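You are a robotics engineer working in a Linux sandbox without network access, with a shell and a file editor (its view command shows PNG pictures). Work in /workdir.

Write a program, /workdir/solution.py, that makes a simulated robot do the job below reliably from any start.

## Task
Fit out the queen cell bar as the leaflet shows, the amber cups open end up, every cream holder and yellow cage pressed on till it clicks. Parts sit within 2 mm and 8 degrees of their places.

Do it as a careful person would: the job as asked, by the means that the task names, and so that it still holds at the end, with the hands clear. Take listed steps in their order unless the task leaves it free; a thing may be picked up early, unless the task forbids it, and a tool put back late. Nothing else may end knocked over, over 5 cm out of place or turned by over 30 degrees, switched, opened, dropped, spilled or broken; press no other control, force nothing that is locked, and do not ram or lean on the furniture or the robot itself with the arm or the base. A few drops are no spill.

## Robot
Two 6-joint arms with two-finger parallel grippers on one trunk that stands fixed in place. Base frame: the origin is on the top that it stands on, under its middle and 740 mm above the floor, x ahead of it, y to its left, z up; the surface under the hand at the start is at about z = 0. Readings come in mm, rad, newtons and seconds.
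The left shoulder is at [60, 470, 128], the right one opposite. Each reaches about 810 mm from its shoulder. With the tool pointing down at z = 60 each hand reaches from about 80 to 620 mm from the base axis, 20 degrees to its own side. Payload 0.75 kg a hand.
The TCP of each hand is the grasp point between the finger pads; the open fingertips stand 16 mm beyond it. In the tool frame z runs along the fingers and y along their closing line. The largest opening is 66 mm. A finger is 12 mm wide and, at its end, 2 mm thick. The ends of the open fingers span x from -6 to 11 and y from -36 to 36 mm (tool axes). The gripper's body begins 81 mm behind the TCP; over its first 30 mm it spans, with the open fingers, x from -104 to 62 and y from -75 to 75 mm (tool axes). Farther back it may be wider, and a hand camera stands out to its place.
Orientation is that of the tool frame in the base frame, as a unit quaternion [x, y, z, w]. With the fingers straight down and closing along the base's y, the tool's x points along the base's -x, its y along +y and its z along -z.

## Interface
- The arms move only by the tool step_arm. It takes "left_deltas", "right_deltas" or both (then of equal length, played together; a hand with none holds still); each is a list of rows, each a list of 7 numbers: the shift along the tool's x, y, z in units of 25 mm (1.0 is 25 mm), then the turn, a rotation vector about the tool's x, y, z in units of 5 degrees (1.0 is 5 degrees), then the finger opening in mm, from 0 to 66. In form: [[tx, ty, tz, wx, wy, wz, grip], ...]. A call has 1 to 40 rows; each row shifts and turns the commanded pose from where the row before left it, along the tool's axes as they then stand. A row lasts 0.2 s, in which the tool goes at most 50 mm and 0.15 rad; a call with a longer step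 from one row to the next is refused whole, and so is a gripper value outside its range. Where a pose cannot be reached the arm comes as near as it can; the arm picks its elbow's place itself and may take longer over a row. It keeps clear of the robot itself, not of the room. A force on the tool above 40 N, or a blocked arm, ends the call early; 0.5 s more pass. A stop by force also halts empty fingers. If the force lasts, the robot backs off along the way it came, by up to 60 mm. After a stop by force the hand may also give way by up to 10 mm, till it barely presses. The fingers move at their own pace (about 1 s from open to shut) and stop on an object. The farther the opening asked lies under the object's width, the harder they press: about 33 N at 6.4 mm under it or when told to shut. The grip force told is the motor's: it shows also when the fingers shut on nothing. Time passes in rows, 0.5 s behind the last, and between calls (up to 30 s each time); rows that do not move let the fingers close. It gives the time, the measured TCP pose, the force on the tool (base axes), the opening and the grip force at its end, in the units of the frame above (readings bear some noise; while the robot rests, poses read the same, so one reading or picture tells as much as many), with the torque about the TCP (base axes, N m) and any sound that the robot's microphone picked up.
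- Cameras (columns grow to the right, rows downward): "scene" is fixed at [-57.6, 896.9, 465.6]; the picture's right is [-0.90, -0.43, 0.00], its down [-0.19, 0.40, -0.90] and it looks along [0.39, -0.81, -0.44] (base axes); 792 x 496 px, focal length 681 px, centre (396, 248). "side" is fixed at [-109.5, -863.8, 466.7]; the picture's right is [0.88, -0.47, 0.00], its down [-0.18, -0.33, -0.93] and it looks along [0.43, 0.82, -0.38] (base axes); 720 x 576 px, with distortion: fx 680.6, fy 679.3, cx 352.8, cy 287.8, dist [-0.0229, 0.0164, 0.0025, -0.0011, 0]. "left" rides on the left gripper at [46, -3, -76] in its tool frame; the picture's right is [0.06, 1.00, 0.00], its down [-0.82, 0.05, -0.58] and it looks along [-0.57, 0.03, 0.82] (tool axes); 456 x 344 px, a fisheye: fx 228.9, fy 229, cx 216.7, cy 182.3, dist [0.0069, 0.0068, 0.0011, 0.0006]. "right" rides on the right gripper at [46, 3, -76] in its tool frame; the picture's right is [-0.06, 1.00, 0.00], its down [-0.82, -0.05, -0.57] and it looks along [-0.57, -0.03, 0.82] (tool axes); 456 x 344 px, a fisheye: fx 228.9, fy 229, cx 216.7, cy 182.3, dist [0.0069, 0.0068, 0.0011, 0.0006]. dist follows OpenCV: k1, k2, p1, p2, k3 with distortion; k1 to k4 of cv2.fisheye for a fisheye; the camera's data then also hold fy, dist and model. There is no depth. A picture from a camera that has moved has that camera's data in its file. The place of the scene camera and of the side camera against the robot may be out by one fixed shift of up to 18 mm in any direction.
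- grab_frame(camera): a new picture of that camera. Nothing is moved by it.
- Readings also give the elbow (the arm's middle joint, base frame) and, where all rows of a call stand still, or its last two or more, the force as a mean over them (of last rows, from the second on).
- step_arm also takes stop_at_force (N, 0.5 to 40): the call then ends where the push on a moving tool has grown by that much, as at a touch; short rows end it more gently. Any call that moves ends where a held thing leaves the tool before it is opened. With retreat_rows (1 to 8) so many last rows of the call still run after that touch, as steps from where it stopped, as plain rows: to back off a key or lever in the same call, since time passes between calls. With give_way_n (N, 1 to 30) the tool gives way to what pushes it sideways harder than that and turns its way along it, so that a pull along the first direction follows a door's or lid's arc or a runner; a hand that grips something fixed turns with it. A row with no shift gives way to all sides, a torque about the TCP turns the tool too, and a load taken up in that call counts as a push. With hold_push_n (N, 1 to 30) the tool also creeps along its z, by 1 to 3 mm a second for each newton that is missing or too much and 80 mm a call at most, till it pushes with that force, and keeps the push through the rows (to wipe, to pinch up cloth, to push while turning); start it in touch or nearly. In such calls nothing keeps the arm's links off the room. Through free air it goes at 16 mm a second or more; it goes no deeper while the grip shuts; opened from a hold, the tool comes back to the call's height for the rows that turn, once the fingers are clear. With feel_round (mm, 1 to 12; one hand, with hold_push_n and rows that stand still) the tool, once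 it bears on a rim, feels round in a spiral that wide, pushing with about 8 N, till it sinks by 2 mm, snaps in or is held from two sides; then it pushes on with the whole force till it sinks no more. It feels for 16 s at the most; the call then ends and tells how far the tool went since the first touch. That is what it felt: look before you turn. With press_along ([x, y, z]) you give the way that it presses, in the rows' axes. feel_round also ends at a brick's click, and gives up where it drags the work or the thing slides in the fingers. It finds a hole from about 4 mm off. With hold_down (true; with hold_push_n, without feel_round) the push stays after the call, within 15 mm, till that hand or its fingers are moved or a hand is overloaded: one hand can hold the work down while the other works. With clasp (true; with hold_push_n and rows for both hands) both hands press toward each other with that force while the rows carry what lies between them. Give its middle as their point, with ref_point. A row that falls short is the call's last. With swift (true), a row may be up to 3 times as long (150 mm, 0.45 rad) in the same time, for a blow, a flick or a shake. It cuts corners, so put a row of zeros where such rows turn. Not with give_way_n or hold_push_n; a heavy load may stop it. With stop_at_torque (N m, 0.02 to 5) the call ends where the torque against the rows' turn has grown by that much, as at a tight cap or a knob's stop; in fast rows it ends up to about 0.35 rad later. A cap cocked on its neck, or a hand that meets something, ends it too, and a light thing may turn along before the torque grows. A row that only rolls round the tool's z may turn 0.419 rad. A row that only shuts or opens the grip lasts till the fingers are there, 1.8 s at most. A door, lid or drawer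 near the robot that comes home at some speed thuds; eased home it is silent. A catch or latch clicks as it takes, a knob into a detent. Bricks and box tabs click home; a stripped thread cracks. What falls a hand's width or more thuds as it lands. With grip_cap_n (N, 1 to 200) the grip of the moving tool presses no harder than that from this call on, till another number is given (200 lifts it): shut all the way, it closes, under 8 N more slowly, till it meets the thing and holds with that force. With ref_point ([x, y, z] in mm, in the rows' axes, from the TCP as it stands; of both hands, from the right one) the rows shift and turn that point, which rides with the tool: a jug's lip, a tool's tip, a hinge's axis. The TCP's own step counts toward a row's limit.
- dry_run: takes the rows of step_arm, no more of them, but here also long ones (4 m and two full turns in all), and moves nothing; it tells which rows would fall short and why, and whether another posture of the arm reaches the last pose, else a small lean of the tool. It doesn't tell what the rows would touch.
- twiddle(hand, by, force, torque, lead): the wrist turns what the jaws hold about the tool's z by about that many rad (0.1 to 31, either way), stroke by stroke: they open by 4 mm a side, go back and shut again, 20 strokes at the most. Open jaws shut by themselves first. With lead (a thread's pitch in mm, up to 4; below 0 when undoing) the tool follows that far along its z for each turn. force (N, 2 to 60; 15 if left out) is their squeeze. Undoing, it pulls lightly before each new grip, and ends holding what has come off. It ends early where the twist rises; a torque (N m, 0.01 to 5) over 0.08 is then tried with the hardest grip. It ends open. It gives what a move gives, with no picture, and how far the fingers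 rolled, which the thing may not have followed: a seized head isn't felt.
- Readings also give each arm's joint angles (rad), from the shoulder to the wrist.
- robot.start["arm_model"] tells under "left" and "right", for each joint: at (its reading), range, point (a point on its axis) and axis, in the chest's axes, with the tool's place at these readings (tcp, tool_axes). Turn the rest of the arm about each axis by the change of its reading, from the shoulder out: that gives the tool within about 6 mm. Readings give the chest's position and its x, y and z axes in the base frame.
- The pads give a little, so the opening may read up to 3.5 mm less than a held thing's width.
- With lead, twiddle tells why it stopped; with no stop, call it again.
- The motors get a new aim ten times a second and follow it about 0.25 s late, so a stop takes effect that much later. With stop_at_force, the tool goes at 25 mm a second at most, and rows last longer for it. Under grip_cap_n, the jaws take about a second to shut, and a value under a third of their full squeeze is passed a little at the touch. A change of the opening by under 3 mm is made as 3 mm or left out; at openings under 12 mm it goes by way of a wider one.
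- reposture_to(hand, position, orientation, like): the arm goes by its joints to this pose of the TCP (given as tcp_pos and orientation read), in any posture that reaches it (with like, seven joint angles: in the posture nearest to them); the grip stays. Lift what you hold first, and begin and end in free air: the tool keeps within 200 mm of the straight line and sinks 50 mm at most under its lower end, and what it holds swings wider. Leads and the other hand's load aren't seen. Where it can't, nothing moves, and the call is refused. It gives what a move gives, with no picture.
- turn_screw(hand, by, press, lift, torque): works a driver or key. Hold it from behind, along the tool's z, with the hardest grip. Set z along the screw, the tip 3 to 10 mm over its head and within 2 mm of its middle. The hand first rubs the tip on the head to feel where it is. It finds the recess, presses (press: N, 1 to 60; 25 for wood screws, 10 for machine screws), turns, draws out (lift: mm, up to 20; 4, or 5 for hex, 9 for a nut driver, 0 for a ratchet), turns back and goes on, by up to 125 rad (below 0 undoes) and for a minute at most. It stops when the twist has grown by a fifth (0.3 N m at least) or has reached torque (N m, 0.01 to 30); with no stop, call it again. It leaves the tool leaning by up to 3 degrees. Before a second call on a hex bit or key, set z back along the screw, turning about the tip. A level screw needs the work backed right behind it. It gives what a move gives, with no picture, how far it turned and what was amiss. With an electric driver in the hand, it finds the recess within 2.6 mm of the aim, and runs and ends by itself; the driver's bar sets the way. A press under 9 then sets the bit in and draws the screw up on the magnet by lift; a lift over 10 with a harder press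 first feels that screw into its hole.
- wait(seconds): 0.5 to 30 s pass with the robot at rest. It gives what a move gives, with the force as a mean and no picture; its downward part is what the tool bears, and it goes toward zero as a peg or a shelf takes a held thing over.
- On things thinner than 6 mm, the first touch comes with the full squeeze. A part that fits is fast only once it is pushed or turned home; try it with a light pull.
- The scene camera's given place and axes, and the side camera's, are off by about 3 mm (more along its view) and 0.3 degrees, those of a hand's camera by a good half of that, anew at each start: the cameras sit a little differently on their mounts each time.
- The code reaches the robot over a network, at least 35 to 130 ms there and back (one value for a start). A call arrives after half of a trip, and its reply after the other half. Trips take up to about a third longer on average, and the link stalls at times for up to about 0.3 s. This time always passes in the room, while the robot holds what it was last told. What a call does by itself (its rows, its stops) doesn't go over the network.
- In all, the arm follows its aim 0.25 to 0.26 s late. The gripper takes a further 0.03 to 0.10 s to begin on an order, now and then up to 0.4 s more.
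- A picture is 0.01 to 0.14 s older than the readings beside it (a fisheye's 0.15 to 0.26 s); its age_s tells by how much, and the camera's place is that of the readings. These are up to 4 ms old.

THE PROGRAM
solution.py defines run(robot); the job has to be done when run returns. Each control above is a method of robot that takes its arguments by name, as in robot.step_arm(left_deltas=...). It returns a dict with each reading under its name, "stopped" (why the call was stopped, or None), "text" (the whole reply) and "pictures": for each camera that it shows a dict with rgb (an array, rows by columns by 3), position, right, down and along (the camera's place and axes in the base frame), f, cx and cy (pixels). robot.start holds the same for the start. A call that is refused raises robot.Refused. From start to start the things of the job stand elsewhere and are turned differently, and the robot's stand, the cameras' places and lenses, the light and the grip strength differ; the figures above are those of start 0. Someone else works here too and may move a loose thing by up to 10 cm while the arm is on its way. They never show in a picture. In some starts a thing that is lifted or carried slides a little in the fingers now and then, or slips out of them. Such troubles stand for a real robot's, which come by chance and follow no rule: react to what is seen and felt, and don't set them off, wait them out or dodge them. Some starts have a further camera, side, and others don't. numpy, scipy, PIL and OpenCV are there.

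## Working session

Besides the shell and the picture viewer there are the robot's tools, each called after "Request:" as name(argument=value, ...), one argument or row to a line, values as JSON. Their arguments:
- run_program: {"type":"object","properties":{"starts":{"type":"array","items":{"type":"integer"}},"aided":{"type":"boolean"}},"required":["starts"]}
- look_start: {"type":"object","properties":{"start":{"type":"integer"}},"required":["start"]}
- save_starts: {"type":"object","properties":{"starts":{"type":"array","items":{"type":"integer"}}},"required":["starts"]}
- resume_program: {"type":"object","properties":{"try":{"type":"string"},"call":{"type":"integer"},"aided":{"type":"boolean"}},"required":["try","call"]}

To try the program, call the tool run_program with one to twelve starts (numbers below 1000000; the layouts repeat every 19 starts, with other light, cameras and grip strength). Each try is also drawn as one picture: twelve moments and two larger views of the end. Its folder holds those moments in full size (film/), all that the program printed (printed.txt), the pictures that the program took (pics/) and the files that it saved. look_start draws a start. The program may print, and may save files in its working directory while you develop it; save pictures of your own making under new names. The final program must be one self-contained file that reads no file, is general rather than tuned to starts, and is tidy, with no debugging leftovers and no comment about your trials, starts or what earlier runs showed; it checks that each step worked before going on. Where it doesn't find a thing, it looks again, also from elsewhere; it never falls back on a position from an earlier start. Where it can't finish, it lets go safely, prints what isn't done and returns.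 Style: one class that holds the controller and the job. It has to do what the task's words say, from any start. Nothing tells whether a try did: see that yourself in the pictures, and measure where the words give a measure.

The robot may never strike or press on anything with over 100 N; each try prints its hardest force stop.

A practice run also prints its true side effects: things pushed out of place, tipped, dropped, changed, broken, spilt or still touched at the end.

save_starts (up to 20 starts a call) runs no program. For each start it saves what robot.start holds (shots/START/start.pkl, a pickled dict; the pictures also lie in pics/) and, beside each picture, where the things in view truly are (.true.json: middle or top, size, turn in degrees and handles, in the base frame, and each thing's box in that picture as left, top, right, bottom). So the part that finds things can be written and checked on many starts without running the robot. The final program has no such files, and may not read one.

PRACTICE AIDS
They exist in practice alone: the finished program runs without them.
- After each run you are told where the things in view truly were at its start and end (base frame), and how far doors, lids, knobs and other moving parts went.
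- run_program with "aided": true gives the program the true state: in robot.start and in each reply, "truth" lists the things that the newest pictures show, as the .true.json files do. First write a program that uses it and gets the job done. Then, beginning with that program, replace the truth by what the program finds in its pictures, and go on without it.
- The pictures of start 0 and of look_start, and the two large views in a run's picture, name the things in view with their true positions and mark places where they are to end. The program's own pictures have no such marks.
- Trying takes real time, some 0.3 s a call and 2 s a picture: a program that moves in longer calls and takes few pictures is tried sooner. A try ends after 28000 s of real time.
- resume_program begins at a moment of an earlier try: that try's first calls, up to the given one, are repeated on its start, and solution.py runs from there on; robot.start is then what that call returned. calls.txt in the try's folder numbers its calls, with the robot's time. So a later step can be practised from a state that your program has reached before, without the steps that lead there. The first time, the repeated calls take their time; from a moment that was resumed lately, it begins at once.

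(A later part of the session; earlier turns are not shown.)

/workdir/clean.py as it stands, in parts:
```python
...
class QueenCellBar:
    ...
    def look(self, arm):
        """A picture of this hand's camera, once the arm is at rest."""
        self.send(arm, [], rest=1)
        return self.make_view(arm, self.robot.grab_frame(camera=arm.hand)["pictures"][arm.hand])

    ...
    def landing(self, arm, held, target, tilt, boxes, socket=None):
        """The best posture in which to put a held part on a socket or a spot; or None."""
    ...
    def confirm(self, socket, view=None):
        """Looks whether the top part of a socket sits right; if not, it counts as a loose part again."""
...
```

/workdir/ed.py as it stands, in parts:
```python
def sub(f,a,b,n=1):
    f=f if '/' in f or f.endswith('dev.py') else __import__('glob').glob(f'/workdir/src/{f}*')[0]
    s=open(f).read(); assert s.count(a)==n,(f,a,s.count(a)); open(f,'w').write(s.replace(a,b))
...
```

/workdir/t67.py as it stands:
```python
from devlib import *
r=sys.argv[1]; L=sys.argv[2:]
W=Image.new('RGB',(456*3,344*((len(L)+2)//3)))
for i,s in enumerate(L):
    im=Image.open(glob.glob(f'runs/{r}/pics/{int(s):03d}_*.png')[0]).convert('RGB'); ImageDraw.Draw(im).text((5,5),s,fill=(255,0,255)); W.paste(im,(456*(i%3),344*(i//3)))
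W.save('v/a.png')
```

```bash
cd /workdir; sed -n 1700,1860p clean.py; cat dev.py; cat rep.sh
```

```text
        if not self.insert(arm, *self.line_up(arm, landing, arm.held)):
            raise self.snag(arm, landing.q, f"a {kind} does not go home")
        landing.socket.stack.append(kind)
        self.release(arm, landing.opening, APPROACH + SHAPES[kind].half / 2)
        self.confirm(landing.socket, self.look(arm))

    # ------------------------------------------------------------------ the job

    def open_sockets(self, kind):
        return [socket for socket in self.sockets if len(socket.stack) == KINDS.index(kind)]

    def missing(self, kind):
        """How many parts of this kind are still to be fitted."""
        return sum(kind not in socket.stack for socket in self.sockets)

    def misses_near(self, part, reach):
        return sum(miss.kind == part.kind and apart(miss.centre, part.centre) < reach for miss in self.misses)

    def worth(self, part):
        """A part's promise, halved for each setback at its place."""
        return part.promise / 2 ** self.misses_near(part, 20)

    def survey(self, views, margin=2.0, guesses=()):
        """Finds anew what stands on the table: of each kind, as many parts as are still loose."""
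        self.seek_fixtures(views, margin)
        known = [part for part in self.parts if part.known]
        found = [part for part in self.seek_parts(views)
                 if all(each.kind != part.kind or apart(each.centre, part.centre) >= 8 + min(each.centre[2], 34)
                        for each in known)]
        self.parts = []
        for part in sorted([*known, *found, *guesses], key=lambda part: -self.worth(part) - part.known):
            if sum(each.kind == part.kind for each in self.parts) < self.missing(part.kind):
                self.parts.append(part)

    def prepare(self, shift):
        """Finds the jig and calibrates both arms on it."""
        self.get_ready()
        views = self.overview(shift)
        self.jig, self.jig_sightings = self.seek_jig(views), []
        if self.jig is None:
            raise Setback("the jig was not found")
        self.seek_table(views)
        self.survey(views, margin=15.0)
        for arm in reversed(self.arms.values()):
            if not self.calibrate_arm(arm):
                raise Setback(f"the {arm.hand} arm could not be calibrated")
        self.calibrated = True

    def take_stock(self, kind, shift):
        """Checks the cups that stand open, and looks for the loose parts; some may hide on the jig."""
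        for socket in self.open_sockets("cage"):
            self.confirm(socket)
        origin, axes = self.jig_frame(self.jig)
        places = [origin + axes @ [0, y, PLATE_TOP] for y in range(-125, 126, 50)]
        self.survey(self.overview(shift), guesses=[likely_part(kind, place, UP, 0.06, doubt=25.0) for place in places])

    def socket_under(self, part):
        """The socket in whose holder a cup has come to stand upright, unless it was found wanting there before."""
        if part.kind != "cup" or part.axis[2] < 1 or self.misses_near(part, 5):
            return None
        return next((socket for socket in self.open_sockets("cup")
                     if np.linalg.norm(part.centre - self.seat(socket, "cup")) < 5), None)

    def move_one(self, part):
        """Takes a part to a socket, or to a spot from which it can get there."""
        arms, sockets = list(self.arms.values()), self.open_sockets(part.kind)
        part = self.examine(part, arms)
        socket = self.socket_under(part)
        if socket:
            self.forget(part)
            self.misses.append(part)
            socket.stack.append(part.kind)
            return self.confirm(socket)
        grasp, landing = self.choose_move(part, sockets, arms)
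        if grasp.arm is not part.seen_by:
            part = self.examine(part, [grasp.arm])
            grasp, landing = self.choose_move(part, sockets, [grasp.arm])
        self.pick(part, grasp)
        if landing.socket:
            return self.put_on(grasp.arm, landing)
        return self.set_down(grasp.arm, landing, part.lift if apart(landing.target, part.centre) < 150 else 0.0)

    def put_aside(self, arm):
        """Sets the held part down on the table, standing or lying as is easiest."""
        part, boxes = self.as_set_down(arm.held, *self.pose(arm)), self.obstacles()
        spots = self.spots(part, self.sockets)
        for tilt in sorted((0, 90, -90, 180), key=lambda tilt: abs(wrap(lean_of(arm.held) - tilt + 10))):
            landing = self.spot_landing(arm, arm.held, tilt, spots, boxes)
            if landing:
                return self.set_down(arm, landing, 0.0)
        raise Setback(f"no spot was found for the {part.kind}")

    def recover(self):
        """Frees the hands after a setback. A part that has left the fingers is looked for under them."""
        for arm in self.arms.values():
            if arm.parked:
                continue
            if arm.held and not self.holds_something(arm):
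                place, axes = self.pose(arm)
                below = (place + axes @ arm.held.centre) * [1, 1, 0]
                if distances(below[None], np.array(self.jig_boxes(JIG_BOXES)))[0] < 10:
                    on_bar = below + (PLATE_TOP + 12) * UP
                    self.parts.append(likely_part(arm.held.kind, on_bar, UP, 2.0, doubt=25.0, known=True))
                arm.held = None
            if not arm.held:
                self.set_grip(arm, max(self.opening(arm), 30))
            if self.pose(arm)[0][2] < 150:
                with contextlib.suppress(Setback):
                    self.rise(arm, 45)
            with contextlib.suppress(self.robot.Refused):
                self.reposture(arm, arm.q)
            if arm.held:
                self.put_aside(arm)

    def work(self):
        """Fits all holders, then all cups, then all cages; surveys anew for each kind and after each setback."""
        surveyed, setbacks = None, 0
        for _ in range(MOST_ROUNDS):
            kind, part = next(filter(self.open_sockets, KINDS), None), None
            if kind is None:
                return
            try:
                shift = OVERVIEW_SHIFTS[setbacks % len(OVERVIEW_SHIFTS)]
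                if setbacks:
                    self.recover()
                if not self.calibrated:
                    self.prepare(shift)
                elif surveyed != kind:
                    self.take_stock(kind, shift)
                    surveyed = kind
                else:
                    part = max((part for part in self.parts if part.kind == kind), key=self.worth, default=None)
                    if part is None:
                        raise Setback(f"no {kind} is to be seen")
                    self.move_one(part)
                    setbacks = 0
            except self.troubles as setback:
                print(f"Looking again: {setback}.")
                surveyed, setbacks = None, setbacks + 1
                self.misses += [part] if part else []

    def finish(self):
        """Lets go of what is held, takes the hands clear and tells what is not done."""
        for _ in range(3):
            if any(arm.held or arm.grip == 0 for arm in self.arms.values()):
                with contextlib.suppress(*self.troubles):
                    self.recover()
        for arm in self.arms.values():
            with contextlib.suppress(*self.troubles):
                self.park(arm)
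        for kind in filter(self.missing, KINDS):
            print(f"Not done: {self.missing(kind)} of the {kind}s could not be fitted.")


def run(robot):
    job = QueenCellBar(robot)
    try:
        job.work()
    finally:
        job.finish()


# ---------------- dev helpers
import pickle, time, sys, traceback, builtins, copy
np.set_printoptions(precision=1,suppress=True,linewidth=200)
_out=open('out.txt','w')
def print(*a,**k): builtins.print(*a,**k,file=_out,flush=True)
KN={'cream cup holder':'holder','amber cell cup':'cup','yellow roller cage':'cage'}
class Spy:
    def __init__(s,robot):
        s.r=robot; s.start=robot.start
        if 'arm_model' not in s.start: s.start={**pickle.load(open('/workdir/shots/0/start.pkl','rb')),**s.start}
        s.Refused=robot.Refused; s.n=0; s.truth=robot.start.get('truth') or []; s.t=0
    def __getattr__(s,name):
        f=getattr(s.r,name)
        def g(**k):
            rep=f(**k); s.n+=1
            if name=='grab_frame' and 'truth' in rep: s.truth=rep['truth']
            if 't' in rep: s.t=rep['t']
            for l in rep['text'].split('\n'):
                if not l.startswith(('left','right','chest','t:','taken','picture','truth','stops so')) and name!='grab_frame': print('      >>',s.n,l)
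            return rep
        return g
class Dev(QueenCellBar):
    def __init__(s,robot):
        super().__init__(Spy(robot)); s.views=[]; s.snaps={}; s.presses=[]; s.biases=[np.zeros(6)]
    def make_view(s,arm,picture):
        s.raw=dict(pic={k:v for k,v in picture.items() if k!='rgb'},q=arm.q.copy(),**{k:s.reply[arm.hand+'_'+k] for k in ('tcp_pos','orientation','joint angles')})
        return super().make_view(arm,picture)
    def look(s,arm,*a,**k):
        v=super().look(arm,*a,**k); v.index=len(s.views)
        s.views.append(dict(raw=s.raw,hand=arm.hand,q=v.q,image=cv2.imencode('.png',v.image.astype(np.uint8))[1],opening=v.opening,call=s.robot.n,truth=s.robot.truth,
                            cal=arm.calibration.copy(),jig=None if s.jig is None else s.jig.copy(),tag=sys._getframe(1).f_code.co_name,
                            held=copy.deepcopy(arm.held),stacks=[list(k.stack) for k in s.sockets],notes=[]))
        return v
    def dump(s):
        pickle.dump(dict(views=s.views,start={k:v for k,v in s.robot.start.items()},snaps=s.snaps,fixtures=s.fixtures,
            lens={h:vars(a.lens) for h,a in s.arms.items() if a.lens},cal={h:a.calibration for h,a in s.arms.items()},jig=s.jig),open('log.pkl','wb'))
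    def snap(s):
        s.snaps[s.robot.n]=pickle.dumps({k:v for k,v in vars(s).items() if k not in ('robot','views','snaps','jig_sightings')})
    def true(s,kind,c):
        T=[t for t in s.robot.truth if KN.get(t['name'])==kind]
        if not T: return ''
        t=min(T,key=lambda t:np.linalg.norm(np.array(t['centre'])-c))
        return 'T%s t%d d%s'%(np.array(t['centre']).astype(int),t['tilt'],c-t['centre'])
    def diagnose(s,arm):
        print('DIAG',s.lw,'force',s.reply[arm.hand+'_ft_force'],s.reply[arm.hand+'_moment'],'q',s.reply[arm.hand+'_joint angles'],'cmd',arm.command.round(3).tolist(),'bias',arm.bias.round(3).tolist())
        print('DIAG',s.robot.r.dry_run(**{arm.hand+'_deltas':[[0,0,0.2,0,0,0,arm.grip]]})['text'][:400])
        for c in ('scene','side'):
            try: cv2.imwrite('diag_%d_%s.png'%(s.robot.n,c),np.asarray(s.robot.r.grab_frame(camera=c)['pictures'][c]['rgb'])[...,::-1])
            except Exception: pass
    def head(s): return '[%d v%d]'%(s.robot.n,len(s.views)-1)
    def move_one(s,part):
        print('\n#',s.head(),'t=%.0f'%s.robot.t,part.kind,part.centre,'%.2f'%part.promise); super().move_one(part)
    def release(s,arm,*a):
        if not arm.held: print(s.head(),'missed op',s.opening(arm),s.lw)
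        super().release(arm,*a)
    def survey(s,views,*a,**k):
        s.nsurv=getattr(s,'nsurv',0)+1
        if s.nsurv>14: raise RuntimeError('too many surveys')
        super().survey(views,*a,**k); print(s.head(),'survey',list(s.fixtures),' '.join('%s%d,%d(%.2f)'%(p.kind[:2],*p.centre[:2],p.promise) for p in s.parts))
    def calibrate_arm(s,arm):
        n=len(s.jig_sightings); ok=super().calibrate_arm(arm)
        print(s.head(),'cal',arm.hand,np.degrees(arm.calibration[:6]),arm.calibration[6:10]*1e3,arm.calibration[10:13],np.degrees(arm.calibration[13:]),np.array([f.misfit for f in s.jig_sightings[n:]]).round().astype(int),s.jig*[1,1,57.3]); return ok
    def identify(s,views,part):
        f=super().identify(views,part); s.views[-1]['notes'].append(('fit',copy.deepcopy(f)))
        print(s.head(),'ident',views[0].arm.hand,f.centre,'tilt %.0f az %.0f sc %.0f lead %.0f'%(angle_between(f.axis,UP),bearing(f.axis),f.score,f.lead),s.true(f.kind,f.centre)); return f
    def note(s,what,arm,a,b):
        h=s.head()
        if what not in ('press','bias') and s.presses: print('   press',' '.join(s.presses)); s.presses=[]
        if what=='move':
            g,l=b; print(h,'move',arm.hand,'lift %.1f'%a.lift,'h%.0f p%.0f op%d c%.1f lean %.0f ->'%(bearing(g.axes[:,1])-90,np.degrees(np.arctan2(-g.axes[2,0],-g.axes[2,2])),g.opening,g.cost,lean_of(g.held)),
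                'S%d'%l.socket.y if l.socket else l.target[:2],'h%d tilt %d c%.1f'%(l.heading,l.tilt,l.cost))
        elif what=='pregrasp':
            s.views[-1]['notes'].append(('fit',copy.deepcopy(b))); print(h,'pregrasp shift',b.centre-a.centre-a.lift*UP,'sc %.0f'%(b.score),s.true(b.kind,b.centre))
        elif what=='held':
            s.views[-1]['notes'].append(('fit',copy.deepcopy(b)))
            print(h,'held',arm.held.centre,'d',arm.held.centre-a.centre,'lean %.1f/%.1f op %.1f sc %.0f'%(lean_of(arm.held),lean_of(a),s.opening(arm),b.score),s.sw,s.true(b.kind,b.centre),getattr(s,'lw','')); s.lw=''
        elif what=='jig':
            if b is None: print(h,'jig NOFIT')
            else: s.jn='n%d sh%.2f'%(b.count,b.share)
        elif what=='gap': print(h,'   gap',b,'seat',a,getattr(s,'jn','')); s.jn=''
        elif what=='press': s.presses.append('%d:%.1f,%.1f,%.1f/%.0f%s'%(a,*b,s.reply[arm.hand+'_ft_force'][2],'!' if 'heard' in s.reply['text'] else ''))
        elif what=='down': print(h,'down',b.centre,b.axis,s.lw); s.lw=''
        elif what=='seated': print(h,'SEATED',b,a.y,s.true(b,s.seat(a,b)))
        elif what=='lower':
            s.lw='lw%s'%a
            if np.linalg.norm(a)>5: s.diagnose(arm)
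        elif what=='bias':
            s.biases.append(np.abs(a))
            if np.abs(a).max()>0.022 or b>12: print(h,'BIAS',(a*1e3).round(),'off %.0f'%b)
        elif what=='swing': s.sw='sw%.0f/%.0f'%(a,b.score)
        elif what=='sits':
            c,b=b; s.views[-1]['notes'].append(('fit',copy.deepcopy(b))); print(h,'sits',a,b.centre-c,'t%.0f sc %.0f'%(angle_between(b.axis,UP),b.score),s.true(b.kind,c))
        else: print(h,what,a,b)
RESUME=None
def run(robot):
    d=Dev(robot); t0=time.time()
    try:
        if RESUME:
            L=pickle.load(open(f'/workdir/runs/{RESUME[0]}/log.pkl','rb')); vars(d).update(pickle.loads(L['snaps'][RESUME[1]])); d.robot.n=RESUME[1]; d.calibrated=True
        d.work(); d.finish()
    except Exception: print(traceback.format_exc())
    finally:
        print('END calls',d.robot.n,'views',len(d.views),'t %.0f'%d.robot.t,'real %.0f cpu %.0f'%(time.time()-t0,time.process_time()),[len(k.stack) for k in d.sockets],'maxbias',(np.max(d.biases,0)*1e3).round(),'rss',__import__('resource').getrusage(0).ru_maxrss//1024); d.dump()
#!/bin/bash
for d in /workdir/runs/$1_start*; do echo "== $(basename $d)"; grep -E "Looking|END|Traceback|Error|does not sit|>>|missed|not done|Not done" $d/out.txt | grep -v "heard: snap" | cut -c1-170 | uniq -c | head -${2:-14}; done
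```

```bash
cd /workdir; cp clean.py solution.py; cat runs/036_start72/printed.txt | head -30; python3 t67.py 036_start72 605 609 628 631 634 637 702 713 792 868 1048 1143
```

```text
Looking again: the fingers cannot get down to the cup.
A cup does not sit right; it is taken up again.
A cup does not sit right; it is taken up again.
A cup does not sit right; it is taken up again.
Looking again: a cup does not go home.
A cup does not sit right; it is taken up again.
```

View /workdir/v/a.png

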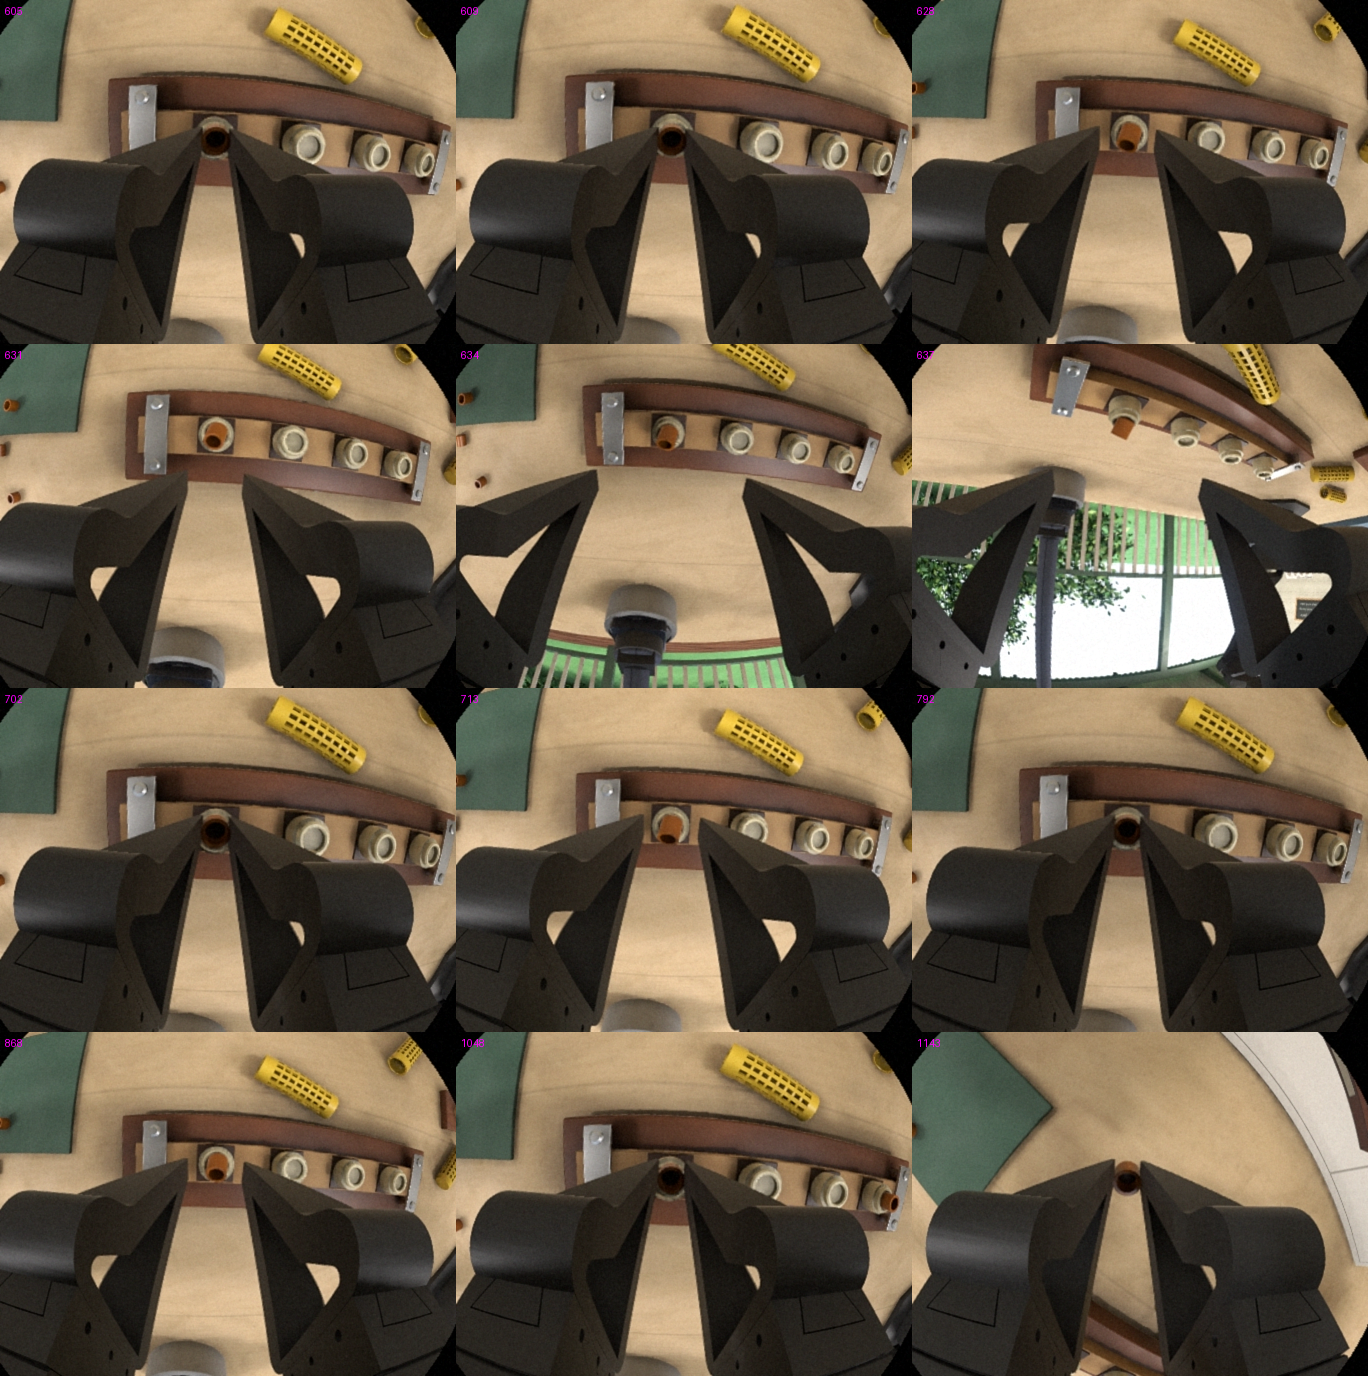

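```bash
cd /workdir; cat ed.py; grep -n "self.confirm(landing.socket" -B12 -A3 src/80_handle.py
```

```text
def sub(f,a,b,n=1):
    f=f if '/' in f or f.endswith('dev.py') else __import__('glob').glob(f'/workdir/src/{f}*')[0]
    s=open(f).read(); assert s.count(a)==n,(f,a,s.count(a)); open(f,'w').write(s.replace(a,b))
def between(f,a,b,new):
    f=f if '/' in f or f.endswith('dev.py') else __import__('glob').glob(f'/workdir/src/{f}*')[0]
    s=open(f).read(); assert s.count(a)==1,(f,a,s.count(a)); i=s.index(a); j=len(s) if b is None else s.index(b,i+1)
    open(f,'w').write(s[:i]+new+s[j:])
281-        print(f"A {kind} does not sit right; it is taken up again.")
282-        socket.stack.pop()
283-        self.parts.append(likely_part(kind, self.seat(socket, kind), UP, 2.0, known=True))
284-
285-    def put_on(self, arm, landing):
286-        """Fits the held part on its socket."""
287-        kind = arm.held.kind
288-        self.travel(arm, landing.above)
289-        if not self.insert(arm, *self.line_up(arm, landing, arm.held)):
290-            raise self.snag(arm, landing.q, f"a {kind} does not go home")
291-        landing.socket.stack.append(kind)
292-        self.release(arm, landing.opening, APPROACH + SHAPES[kind].half / 2)
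293:        self.confirm(landing.socket, self.look(arm))
294-        self.note("seated", arm, landing.socket, kind)
```

```bash
cd /workdir; cat > e106.py <<'E'
from ed import *
sub('80','''        self.confirm(landing.socket, self.look(arm))
''','''        self.confirm(landing.socket, self.look(arm))
        if kind not in landing.socket.stack:
            arm.snags.append(landing.q)
''')
E
python3 e106.py; python3 final.py && cp clean.py solution.py
```

```text
kw once endpoint
kw once orientation
kw once like
kw once grip_cap_n
kw once borderType
kw once rcond
1861 lines, longest 120
```

Request:
run_program(
  starts=[75,81,229,230,228,258,237,267,260,293,307,310],
)

```text
start 75: the program ran to its end; ended at 1842 s after 1147 calls; force stops 0; side effects: none; picture: runs/043_start75/film.png
truly, at the start (base frame, mm): amber cell cup middle [210.0, 442.0, 7.0], turned -77.0 degrees; amber cell cup middle [167.0, 271.0, 12.0], turned -102.0 degrees; amber cell cup middle [179.0, 197.0, 12.0], turned 127.0 degrees; amber cell cup middle [318.0, 16.0, 7.0], turned -25.0 degrees; cream cup holder middle [330.0, 308.0, 8.0], turned 87.0 degrees; yellow roller cage middle [449.0, -396.0, 12.0], turned -2.0 degrees; cream cup holder middle [213.0, 315.0, 13.0], turned -63.0 degrees; yellow roller cage middle [443.0, -304.0, 12.0], turned 82.0 degrees; cream cup holder middle [193.0, 156.0, 11.0], turned -17.0 degrees; yellow roller cage middle [282.0, -517.0, 12.0], turned 107.0 degrees; cream cup holder middle [402.0, 92.0, 8.0], turned -46.0 degrees; yellow roller cage middle [209.0, -235.0, 12.0], turned 103.0 degrees; leaflet middle [585.0, -20.0, 133.0], turned -95.0 degrees; peg board middle [361.0, -328.0, 11.0], turned -126.0 degrees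; green parts board middle [198.0, 279.0, 3.0], turned -63.0 degrees
truly, at the end (base frame, mm): amber cell cup middle [250.0, -25.0, 51.0], turned 110.0 degrees; amber cell cup middle [250.0, -75.0, 51.0], turned 122.0 degrees; amber cell cup middle [250.0, 25.0, 52.0], turned 25.0 degrees; amber cell cup middle [250.0, -125.0, 51.0], turned 74.0 degrees; cream cup holder middle [250.0, 25.0, 42.0], turned -33.0 degrees; yellow roller cage middle [250.0, -25.0, 79.0], turned -79.0 degrees; cream cup holder middle [250.0, -125.0, 42.0], turned -21.0 degrees; yellow roller cage middle [250.0, -75.0, 79.0], turned -43.0 degrees; cream cup holder middle [250.0, -75.0, 42.0], turned 62.0 degrees; yellow roller cage middle [250.0, 25.0, 79.0], turned 2.0 degrees; cream cup holder middle [250.0, -25.0, 42.0], turned -111.0 degrees; yellow roller cage middle [250.0, -125.0, 79.0], turned 120.0 degrees; peg board middle [361.0, -327.0, 11.0], turned -126.0 degrees; green parts board middle [198.0, 280.0, 3.0], turned -63.0 degrees
Looking again: no holder is where one seemed to be.

start 81: the program ran to its end; ended at 1861 s after 1177 calls; force stops 0; side effects: none; picture: runs/043_start81/film.png
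truly, at the start (base frame, mm): amber cell cup middle [313.0, 287.0, 12.0], turned -93.0 degrees; amber cell cup middle [310.0, 238.0, 12.0], turned -93.0 degrees; amber cell cup middle [307.0, 188.0, 12.0], turned -93.0 degrees; amber cell cup middle [331.0, 94.0, 8.0], turned 81.0 degrees; cream cup holder middle [97.0, 209.0, 8.0], turned 116.0 degrees; yellow roller cage middle [388.0, -223.0, 12.0], turned 85.0 degrees; cream cup holder middle [205.0, 140.0, 8.0], turned 48.0 degrees; yellow roller cage middle [338.0, -109.0, 12.0], turned 109.0 degrees; cream cup holder middle [367.0, 184.0, 13.0], turned -93.0 degrees; yellow roller cage middle [374.0, -536.0, 12.0], turned -87.0 degrees; cream cup holder middle [366.0, -26.0, 8.0], turned 83.0 degrees; yellow roller cage middle [375.0, -317.0, 12.0], turned 108.0 degrees; green parts board middle [339.0, 211.0, 3.0], turned -93.0 degrees; leaflet middle [559.0, -32.0, 133.0], turned -99.0 degrees; peg board middle [310.0, -400.0, 11.0], turned -90.0 degrees
truly, at the end (base frame, mm): amber cell cup middle [250.0, -125.0, 51.0], turned 88.0 degrees; amber cell cup middle [250.0, -175.0, 51.0], turned -37.0 degrees; amber cell cup middle [250.0, -75.0, 51.0], turned 126.0 degrees; amber cell cup middle [250.0, -25.0, 51.0], turned -116.0 degrees; cream cup holder middle [250.0, -25.0, 42.0], turned 136.0 degrees; yellow roller cage middle [250.0, -25.0, 79.0], turned 156.0 degrees; cream cup holder middle [250.0, -75.0, 42.0], turned 8.0 degrees; yellow roller cage middle [250.0, -175.0, 79.0], turned -162.0 degrees; cream cup holder middle [250.0, -175.0, 42.0], turned -113.0 degrees; yellow roller cage middle [250.0, -75.0, 79.0], turned 177.0 degrees; cream cup holder middle [250.0, -125.0, 42.0],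 turned 123.0 degrees; yellow roller cage middle [250.0, -125.0, 79.0], turned -162.0 degrees; peg board middle [310.0, -400.0, 11.0], turned -90.0 degrees; green parts board middle [339.0, 212.0, 3.0], turned -93.0 degrees

start 229: the program ran to its end; ended at 1797 s after 1181 calls; force stops 0; side effects: none; picture: runs/043_start229/film.png
truly, at the start (base frame, mm): amber cell cup middle [279.0, 399.0, 12.0], turned -100.0 degrees; amber cell cup middle [558.0, 266.0, 7.0], turned -80.0 degrees; amber cell cup middle [262.0, 300.0, 12.0], turned -100.0 degrees; amber cell cup middle [447.0, 248.0, 7.0], turned 115.0 degrees; cream cup holder middle [322.0, 407.0, 13.0], turned 140.0 degrees; yellow roller cage middle [465.0, -151.0, 12.0], turned -60.0 degrees; cream cup holder middle [408.0, 444.0, 8.0], turned 156.0 degrees; yellow roller cage middle [424.0, -214.0, 12.0], turned 166.0 degrees; cream cup holder middle [321.0, 290.0, 13.0], turned -100.0 degrees; yellow roller cage middle [200.0, -342.0, 12.0], turned 32.0 degrees; cream cup holder middle [376.0, -55.0, 8.0], turned -54.0 degrees; yellow roller cage middle [260.0, -412.0, 11.0], turned -67.0 degrees; green parts board middle [296.0, 320.0, 3.0], turned -100.0 degrees; peg board middle [277.0, -272.0, 11.0], turned -87.0 degrees
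truly, at the end (base frame, mm): amber cell cup middle [300.0, -75.0, 51.0], turned 67.0 degrees; amber cell cup middle [300.0, 25.0, 52.0], turned -76.0 degrees; amber cell cup middle [300.0, 75.0, 51.0], turned -10.0 degrees; cream cup holder middle [300.0, 25.0, 42.0], turned 0.0 degrees; yellow roller cage middle [300.0, 25.0, 79.0], turned 12.0 degrees; cream cup holder middle [300.0, 75.0, 42.0], turned 38.0 degrees; yellow roller cage middle [300.0, -75.0, 79.0], turned 19.0 degrees; cream cup holder middle [300.0, -75.0, 42.0], turned 138.0 degrees; yellow roller cage middle [301.0, -25.0, 79.0], turned -11.0 degrees; cream cup holder middle [300.0, -25.0, 42.0], turned -12.0 degrees; yellow roller cage middle [300.0, 75.0, 79.0], turned 90.0 degrees; green parts board middle [296.0, 320.0, 3.0], turned -100.0 degrees; peg board middle [277.0, -272.0, 11.0], turned -87.0 degrees
Looking again: a cage went astray over its socket.

start 230: the program ran to its end; ended at 1743 s after 1114 calls; force stops 0; side effects: none; picture: runs/043_start230/film.png
truly, at the start (base frame, mm): amber cell cup middle [243.0, 248.0, 12.0], turned -147.0 degrees; amber cell cup middle [220.0, 175.0, 12.0], turned -90.0 degrees; amber cell cup middle [220.0, 125.0, 12.0], turned -90.0 degrees; amber cell cup middle [344.0, -74.0, 7.0], turned -117.0 degrees; cream cup holder middle [115.0, 237.0, 8.0], turned 7.0 degrees; yellow roller cage middle [316.0, -432.0, 12.0], turned 61.0 degrees; cream cup holder middle [280.0, 175.0, 13.0], turned -90.0 degrees; yellow roller cage middle [289.0, -378.0, 12.0], turned -34.0 degrees; cream cup holder middle [265.0, 99.0, 13.0], turned -80.0 degrees; yellow roller cage middle [302.0, -262.0, 12.0], turned 103.0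 degrees; cream cup holder middle [324.0, -26.0, 8.0], turned -86.0 degrees; yellow roller cage middle [299.0, -600.0, 12.0], turned 117.0 degrees; green parts board middle [250.0, 150.0, 3.0], turned -90.0 degrees; leaflet middle [482.0, -38.0, 133.0], turned -86.0 degrees; peg board middle [195.0, -442.0, 11.0], turned -78.0 degrees
truly, at the end (base frame, mm): amber cell cup middle [200.0, -125.0, 51.0], turned -131.0 degrees; amber cell cup middle [200.0, -175.0, 51.0], turned -145.0 degrees; amber cell cup middle [200.0, -225.0, 51.0], turned 36.0 degrees; amber cell cup middle [200.0, -75.0, 51.0], turned -12.0 degrees; cream cup holder middle [200.0, -75.0, 42.0], turned -54.0 degrees; yellow roller cage middle [200.0, -225.0, 79.0], turned -180.0 degrees; cream cup holder middle [200.0, -225.0, 42.0], turned -50.0 degrees; yellow roller cage middle [200.0, -175.0, 79.0], turned 45.0 degrees; cream cup holder middle [200.0, -175.0, 42.0], turned -61.0 degrees; yellow roller cage middle [200.0, -75.0, 79.0], turned 179.0 degrees; cream cup holder middle [200.0, -125.0, 42.0], turned -6.0 degrees; yellow roller cage middle [200.0, -125.0, 79.0], turned -161.0 degrees; peg board middle [195.0, -442.0, 11.0], turned -78.0 degrees; green parts board middle [250.0, 150.0, 3.0], turned -90.0 degrees
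A cup does not sit right; it is taken up again.

start 228: the program ran to its end; ended at 1740 s after 1114 calls; force stops 0; side effects: none; picture: runs/043_start228/film.png
truly, at the start (base frame, mm): amber cell cup middle [529.0, 314.0, 7.0], turned -157.0 degrees; amber cell cup middle [280.0, 326.0, 12.0], turned -144.0 degrees; amber cell cup middle [267.0, 255.0, 12.0], turned -161.0 degrees; amber cell cup middle [241.0, 212.0, 12.0], turned -100.0 degrees; cream cup holder middle [359.0, 495.0, 8.0], turned -147.0 degrees; yellow roller cage middle [276.0, -359.0, 12.0], turned 105.0 degrees; cream cup holder middle [276.0, 463.0, 8.0], turned -74.0 degrees; yellow roller cage middle [422.0, -8.0, 12.0], turned -56.0 degrees; cream cup holder middle [325.0, 227.0, 13.0], turned 38.0 degrees; yellow roller cage middle [443.0, -408.0, 12.0], turned 53.0 degrees; cream cup holder middle [414.0, -68.0, 8.0], turned 120.0 degrees; yellow roller cage middle [374.0, -464.0, 12.0], turned -100.0 degrees; green parts board middle [283.0, 281.0, 3.0], turned -100.0 degrees; peg board middle [360.0, -300.0, 11.0], turned -90.0 degrees; leaflet middle [642.0, 43.0, 133.0], turned -99.0 degrees
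truly, at the end (base frame, mm): amber cell cup middle [300.0, 25.0, 51.0], turned 163.0 degrees; amber cell cup middle [300.0, 75.0, 51.0], turned -105.0 degrees; amber cell cup middle [300.0, -25.0, 51.0], turned 178.0 degrees; amber cell cup middle [300.0, -75.0, 51.0], turned 102.0 degrees; cream cup holder middle [300.0, 25.0, 42.0], turned 132.0 degrees; yellow roller cage middle [300.0, -25.0, 79.0], turned 0.0 degrees; cream cup holder middle [300.0, 75.0, 42.0], turned -135.0 degrees; yellow roller cage middle [300.0, 75.0, 79.0], turned -169.0 degrees; cream cup holder middle [300.0, -75.0, 42.0], turned 39.0 degrees; yellow roller cage middle [300.0, -75.0, 79.0], turned -180.0 degrees; cream cup holder middle [300.0, -25.0, 42.0], turned -161.0 degrees; yellow roller cage middle [300.0, 25.0, 79.0], turned 19.0 degrees; green parts board middle [283.0, 281.0, 3.0], turned -100.0 degrees; peg board middle [360.0, -300.0, 11.0], turned -90.0 degrees
Looking again: a holder went astray over its socket.

start 258: the program ran to its end; ended at 1691 s after 1080 calls; force stops 0; side effects: none; picture: runs/043_start258/film.png
truly, at the start (base frame, mm): amber cell cup middle [388.0, 207.0, 7.0], turned 121.0 degrees; amber cell cup middle [252.0, 299.0, 12.0], turned -87.0 degrees; amber cell cup middle [254.0, 249.0, 12.0], turned -87.0 degrees; amber cell cup middle [243.0, 209.0, 12.0], turned -146.0 degrees; cream cup holder middle [331.0, 458.0, 8.0], turned 17.0 degrees; yellow roller cage middle [194.0, -310.0, 12.0], turned -106.0 degrees; cream cup holder middle [312.0, 302.0, 13.0], turned -87.0 degrees; yellow roller cage middle [389.0, -161.0, 12.0], turned -127.0 degrees; cream cup holder middle [289.0, 253.0, 13.0],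 turned -95.0 degrees; yellow roller cage middle [249.0, -419.0, 12.0], turned 126.0 degrees; cream cup holder middle [379.0, 70.0, 8.0], turned -99.0 degrees; yellow roller cage middle [200.0, -210.0, 12.0], turned 146.0 degrees; green parts board middle [283.0, 276.0, 3.0], turned -87.0 degrees; leaflet middle [596.0, -68.0, 133.0], turned -94.0 degrees; peg board middle [310.0, -350.0, 11.0], turned -90.0 degrees
truly, at the end (base frame, mm): amber cell cup middle [250.0, 24.0, 51.0], turned 142.0 degrees; amber cell cup middle [250.0, -75.0, 51.0], turned 113.0 degrees; amber cell cup middle [250.0, -25.0, 51.0], turned 135.0 degrees; amber cell cup middle [250.0, -125.0, 52.0], turned 14.0 degrees; cream cup holder middle [250.0, 25.0, 42.0], turned -102.0 degrees; yellow roller cage middle [250.0, -125.0, 79.0], turned 173.0 degrees; cream cup holder middle [250.0, -75.0, 42.0], turned 152.0 degrees; yellow roller cage middle [250.0, -75.0, 79.0], turned -46.0 degrees; cream cup holder middle [250.0, -125.0, 42.0], turned -97.0 degrees; yellow roller cage middle [250.0, -25.0, 79.0], turned 1.0 degrees; cream cup holder middle [250.0, -25.0, 42.0], turned -17.0 degrees; yellow roller cage middle [250.0, 25.0, 79.0], turned 77.0 degrees; peg board middle [310.0, -350.0, 11.0], turned -90.0 degrees; green parts board middle [283.0, 276.0, 3.0], turned -87.0 degrees

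start 237: the program ran to its end; ended at 1951 s after 1206 calls; force stops 0; side effects: none; picture: runs/043_start237/film.png
truly, at the start (base frame, mm): amber cell cup middle [184.0, 322.0, 12.0], turned 28.0 degrees; amber cell cup middle [170.0, 275.0, 12.0], turned -90.0 degrees; amber cell cup middle [170.0, 225.0, 12.0], turned -90.0 degrees; amber cell cup middle [122.0, 195.0, 6.0], turned 91.0 degrees; cream cup holder middle [312.0, 380.0, 8.0], turned 160.0 degrees; yellow roller cage middle [255.0, -93.0, 12.0], turned 30.0 degrees; cream cup holder middle [204.0, 265.0, 13.0], turned 3.0 degrees; yellow roller cage middle [322.0, -503.0, 12.0], turned 102.0 degrees; cream cup holder middle [312.0, 218.0, 8.0], turned -58.0 degrees; yellow roller cage middle [221.0, -351.0, 12.0], turned 155.0 degrees; cream cup holder middle [223.0, 80.0, 8.0], turned 49.0 degrees; yellow roller cage middle [246.0, -296.0, 12.0], turned -133.0 degrees; peg board middle [314.0, -323.0, 11.0], turned -87.0 degrees; green parts board middle [200.0, 250.0, 3.0], turned -90.0 degrees; leaflet middle [488.0, 38.0, 133.0], turned -97.0 degrees
truly, at the end (base frame, mm): amber cell cup middle [150.0, -25.0, 52.0], turned 88.0 degrees; amber cell cup middle [150.0, -75.0, 51.0], turned -14.0 degrees; amber cell cup middle [150.0, -125.0, 52.0], turned -109.0 degrees; amber cell cup middle [150.0, 25.0, 51.0], turned -145.0 degrees; cream cup holder middle [150.0, 25.0, 42.0], turned 119.0 degrees; yellow roller cage middle [150.0, -25.0, 79.0], turned -56.0 degrees; cream cup holder middle [150.0, -125.0, 42.0], turned 125.0 degrees; yellow roller cage middle [150.0, -75.0, 79.0], turned 54.0 degrees; cream cup holder middle [150.0, -75.0, 42.0],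 turned -79.0 degrees; yellow roller cage middle [150.0, 25.0, 79.0], turned -166.0 degrees; cream cup holder middle [150.0, -25.0, 42.0], turned -9.0 degrees; yellow roller cage middle [150.0, -125.0, 79.0], turned -46.0 degrees; peg board middle [314.0, -323.0, 11.0], turned -87.0 degrees; green parts board middle [200.0, 250.0, 3.0], turned -90.0 degrees
Looking again: no holder is where one seemed to be.

start 267: the program ran to its end; ended at 1843 s after 1212 calls; force stops 0; side effects: none; picture: runs/043_start267/film.png
truly, at the start (base frame, mm): amber cell cup middle [279.0, 399.0, 12.0], turned -100.0 degrees; amber cell cup middle [558.0, 266.0, 7.0], turned -80.0 degrees; amber cell cup middle [262.0, 300.0, 12.0], turned -100.0 degrees; amber cell cup middle [447.0, 248.0, 7.0], turned 115.0 degrees; cream cup holder middle [322.0, 407.0, 13.0], turned 140.0 degrees; yellow roller cage middle [465.0, -151.0, 12.0], turned -60.0 degrees; cream cup holder middle [408.0, 444.0, 8.0], turned 156.0 degrees; yellow roller cage middle [424.0, -214.0, 12.0], turned 166.0 degrees; cream cup holder middle [321.0, 290.0, 13.0], turned -100.0 degrees; yellow roller cage middle [200.0, -342.0, 12.0], turned 32.0 degrees; cream cup holder middle [376.0, -55.0, 8.0], turned -54.0 degrees; yellow roller cage middle [260.0, -412.0, 11.0], turned -67.0 degrees; green parts board middle [296.0, 320.0, 3.0], turned -100.0 degrees; peg board middle [277.0, -272.0, 11.0], turned -87.0 degrees
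truly, at the end (base frame, mm): amber cell cup middle [300.0, -75.0, 51.0], turned 31.0 degrees; amber cell cup middle [300.0, 25.0, 52.0], turned -78.0 degrees; amber cell cup middle [300.0, -25.0, 51.0], turned 114.0 degrees; amber cell cup middle [300.0, 75.0, 51.0], turned 71.0 degrees; cream cup holder middle [300.0, 25.0, 42.0], turned -1.0 degrees; yellow roller cage middle [300.0, 75.0, 79.0], turned -64.0 degrees; cream cup holder middle [300.0, 75.0, 42.0], turned 97.0 degrees; yellow roller cage middle [300.0, -25.0, 79.0], turned 60.0 degrees; cream cup holder middle [300.0, -75.0, 42.0], turned 121.0 degrees; yellow roller cage middle [300.0, -75.0, 79.0], turned -168.0 degrees; cream cup holder middle [300.0, -25.0, 42.0], turned -13.0 degrees; yellow roller cage middle [300.0, 25.0, 79.0], turned 82.0 degrees; green parts board middle [296.0, 320.0, 3.0], turned -100.0 degrees; peg board middle [277.0, -272.0, 11.0], turned -87.0 degrees
Looking again: a cup went astray over its socket.

start 260: the program ran to its end; ended at 2022 s after 1301 calls; force stops 0; side effects: none; picture: runs/043_start260/film.png
truly, at the start (base frame, mm): amber cell cup middle [281.0, 286.0, 12.0], turned -20.0 degrees; amber cell cup middle [296.0, 207.0, 12.0], turned -99.0 degrees; amber cell cup middle [456.0, 97.0, 7.0], turned -25.0 degrees; amber cell cup middle [383.0, 48.0, 7.0], turned -96.0 degrees; cream cup holder middle [157.0, 350.0, 8.0], turned 99.0 degrees; yellow roller cage middle [277.0, -465.0, 12.0], turned -50.0 degrees; cream cup holder middle [355.0, 197.0, 13.0], turned -99.0 degrees; yellow roller cage middle [413.0, -68.0, 12.0], turned 102.0 degrees; cream cup holder middle [454.0, 24.0, 8.0], turned 40.0 degrees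; yellow roller cage middle [437.0, -335.0, 12.0], turned 176.0 degrees; cream cup holder middle [369.0, -179.0, 8.0], turned -152.0 degrees; yellow roller cage middle [371.0, -243.0, 12.0], turned -32.0 degrees; green parts board middle [322.0, 177.0, 3.0], turned -99.0 degrees; leaflet middle [631.0, -145.0, 133.0], turned -87.0 degrees; peg board middle [360.0, -400.0, 11.0], turned -90.0 degrees
truly, at the end (base frame, mm): amber cell cup middle [300.0, -125.0, 52.0], turned 160.0 degrees; amber cell cup middle [300.0, -175.0, 51.0], turned -35.0 degrees; amber cell cup middle [300.0, -75.0, 51.0], turned -85.0 degrees; amber cell cup middle [300.0, -25.0, 52.0], turned 68.0 degrees; cream cup holder middle [300.0, -25.0, 42.0], turned -43.0 degrees; yellow roller cage middle [300.0, -75.0, 79.0], turned -2.0 degrees; cream cup holder middle [300.0, -75.0, 42.0], turned 144.0 degrees; yellow roller cage middle [300.0, -25.0, 79.0], turned 139.0 degrees; cream cup holder middle [300.0, -125.0, 42.0], turned -40.0 degrees; yellow roller cage middle [300.0, -175.0, 79.0], turned 158.0 degrees; cream cup holder middle [300.0, -175.0, 42.0], turned -90.0 degrees; yellow roller cage middle [299.0, -125.0, 79.0], turned -11.0 degrees; peg board middle [360.0, -400.0, 11.0], turned -90.0 degrees; green parts board middle [322.0, 177.0, 3.0], turned -99.0 degrees
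Looking again: no holder is where one seemed to be.

start 293: the program ran to its end; ended at 1711 s after 1045 calls; force stops 0; side effects: none; picture: runs/043_start293/film.png
truly, at the start (base frame, mm): amber cell cup middle [261.0, 212.0, 7.0], turned 169.0 degrees; amber cell cup middle [341.0, 105.0, 12.0], turned -92.0 degrees; amber cell cup middle [339.0, 55.0, 12.0], turned -92.0 degrees; amber cell cup middle [337.0, 5.0, 12.0], turned -92.0 degrees; cream cup holder middle [460.0, 239.0, 8.0], turned -27.0 degrees; yellow roller cage middle [207.0, -334.0, 12.0], turned 122.0 degrees; cream cup holder middle [401.0, 103.0, 13.0], turned -92.0 degrees; yellow roller cage middle [338.0, -405.0, 18.0], turned -15.0 degrees; cream cup holder middle [220.0, 174.0, 8.0], turned -60.0 degrees; yellow roller cage middle [358.0, -173.0, 12.0], turned -99.0 degrees; cream cup holder middle [353.0, -120.0, 8.0], turned 175.0 degrees; yellow roller cage middle [387.0, -580.0, 12.0], turned 89.0 degrees; green parts board middle [370.0, 79.0, 3.0], turned -92.0 degrees; leaflet middle [588.0, -22.0, 133.0], turned -79.0 degrees; peg board middle [314.0, -504.0, 11.0], turned -73.0 degrees
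truly, at the end (base frame, mm): amber cell cup middle [250.0, -75.0, 51.0], turned 10.0 degrees; amber cell cup middle [250.0, -225.0, 51.0], turned 5.0 degrees; amber cell cup middle [250.0, -175.0, 51.0], turned -110.0 degrees; amber cell cup middle [250.0, -125.0, 51.0], turned -96.0 degrees; cream cup holder middle [250.0, -175.0, 42.0], turned 73.0 degrees; yellow roller cage middle [250.0, -225.0, 79.0], turned -158.0 degrees; cream cup holder middle [250.0, -225.0, 42.0], turned 147.0 degrees; yellow roller cage middle [250.0, -125.0, 79.0], turned -163.0 degrees; cream cup holder middle [250.0, -75.0, 42.0], turned 60.0 degrees; yellow roller cage middle [250.0, -175.0, 79.0], turned 163.0 degrees; cream cup holder middle [250.0, -125.0, 42.0], turned -105.0 degrees; yellow roller cage middle [250.0, -75.0, 79.0], turned -179.0 degrees; peg board middle [314.0, -503.0, 11.0], turned -73.0 degrees

start 307: the program ran to its end; ended at 1862 s after 1179 calls; force stops 0; side effects: none; picture: runs/043_start307/film.png
truly, at the start (base frame, mm): amber cell cup middle [224.0, 326.0, 7.0], turned -167.0 degrees; amber cell cup middle [315.0, 224.0, 12.0], turned -91.0 degrees; amber cell cup middle [314.0, 174.0, 12.0], turned -91.0 degrees; amber cell cup middle [324.0, 72.0, 6.0], turned 4.0 degrees; cream cup holder middle [311.0, 315.0, 11.0], turned -113.0 degrees; yellow roller cage middle [358.0, -349.0, 12.0], turned -112.0 degrees; cream cup holder middle [375.0, 222.0, 13.0], turned -91.0 degrees; yellow roller cage middle [275.0, -518.0, 12.0], turned 56.0 degrees; cream cup holder middle [359.0, 169.0, 13.0], turned -138.0 degrees; yellow roller cage middle [176.0, -352.0, 12.0], turned 7.0 degrees; cream cup holder middle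 [53.0, 80.0, 8.0], turned 55.0 degrees; yellow roller cage middle [186.0, -224.0, 12.0], turned 10.0 degrees; green parts board middle [345.0, 198.0, 3.0], turned -91.0 degrees; leaflet middle [549.0, 48.0, 133.0], turned -83.0 degrees; peg board middle [308.0, -362.0, 11.0], turned -86.0 degrees
truly, at the end (base frame, mm): amber cell cup middle [200.0, 25.0, 52.0], turned -127.0 degrees; amber cell cup middle [200.0, -25.0, 52.0], turned 146.0 degrees; amber cell cup middle [200.0, -125.0, 51.0], turned -111.0 degrees; amber cell cup middle [200.0, -75.0, 51.0], turned 92.0 degrees; cream cup holder middle [200.0, -25.0, 42.0], turned -159.0 degrees; yellow roller cage middle [200.0, -125.0, 79.0], turned -168.0 degrees; cream cup holder middle [200.0, -125.0, 42.0], turned -128.0 degrees; yellow roller cage middle [200.0, 25.0, 79.0], turned 161.0 degrees; cream cup holder middle [200.0, -75.0, 42.0], turned 122.0 degrees; yellow roller cage middle [200.0, -75.0, 79.0], turned 177.0 degrees; cream cup holder middle [200.0, 25.0, 42.0], turned -126.0 degrees; yellow roller cage middle [200.0, -25.0, 79.0], turned 166.0 degrees; peg board middle [308.0, -362.0, 11.0], turned -86.0 degrees; green parts board middle [345.0, 198.0, 3.0], turned -91.0 degrees

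start 310: the program ran to its end; ended at 2035 s after 1309 calls; force stops 0; side effects: none; picture: runs/043_start310/film.png
truly, at the start (base frame, mm): amber cell cup middle [266.0, 254.0, 12.0], turned -57.0 degrees; amber cell cup middle [258.0, 197.0, 12.0], turned 7.0 degrees; amber cell cup middle [241.0, 145.0, 12.0], turned -170.0 degrees; amber cell cup middle [285.0, 47.0, 12.0], turned -164.0 degrees; cream cup holder middle [482.0, 279.0, 8.0], turned 136.0 degrees; yellow roller cage middle [408.0, -96.0, 12.0], turned 72.0 degrees; cream cup holder middle [298.0, 187.0, 13.0], turned -87.0 degrees; yellow roller cage middle [398.0, -487.0, 12.0], turned -65.0 degrees; cream cup holder middle [117.0, -3.0, 8.0], turned -104.0 degrees; yellow roller cage middle [382.0, -322.0, 12.0], turned 80.0 degrees; cream cup holder middle [193.0, -138.0, 8.0], turned -162.0 degrees; yellow roller cage middle [269.0, -409.0, 12.0], turned 155.0 degrees; green parts board middle [295.0, 151.0, 3.0], turned -87.0 degrees; leaflet middle [571.0, -136.0, 133.0], turned -93.0 degrees
truly, at the end (base frame, mm): amber cell cup middle [250.0, -75.0, 51.0], turned -56.0 degrees; amber cell cup middle [250.0, -225.0, 51.0], turned 34.0 degrees; amber cell cup middle [250.0, -175.0, 52.0], turned 135.0 degrees; amber cell cup middle [250.0, -125.0, 52.0], turned -25.0 degrees; cream cup holder middle [250.0, -125.0, 42.0], turned 160.0 degrees; yellow roller cage middle [250.0, -75.0, 79.0], turned 64.0 degrees; cream cup holder middle [250.0, -225.0, 42.0], turned 171.0 degrees; yellow roller cage middle [250.0, -125.0, 79.0], turned -73.0 degrees; cream cup holder middle [250.0, -175.0, 42.0], turned 77.0 degrees; yellow roller cage middle [250.0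, -175.0, 79.0], turned 178.0 degrees; cream cup holder middle [250.0, -75.0, 42.0], turned -83.0 degrees; yellow roller cage middle [250.0, -225.0, 79.0], turned 163.0 degrees; peg board middle [320.0, -468.0, 11.0], turned -95.0 degrees; green parts board middle [295.0, 151.0, 3.0], turned -87.0 degrees
Looking again: the holder is no longer there.
A cup does not sit right; it is taken up again.
Looking again: the hand cannot be lined up.
```

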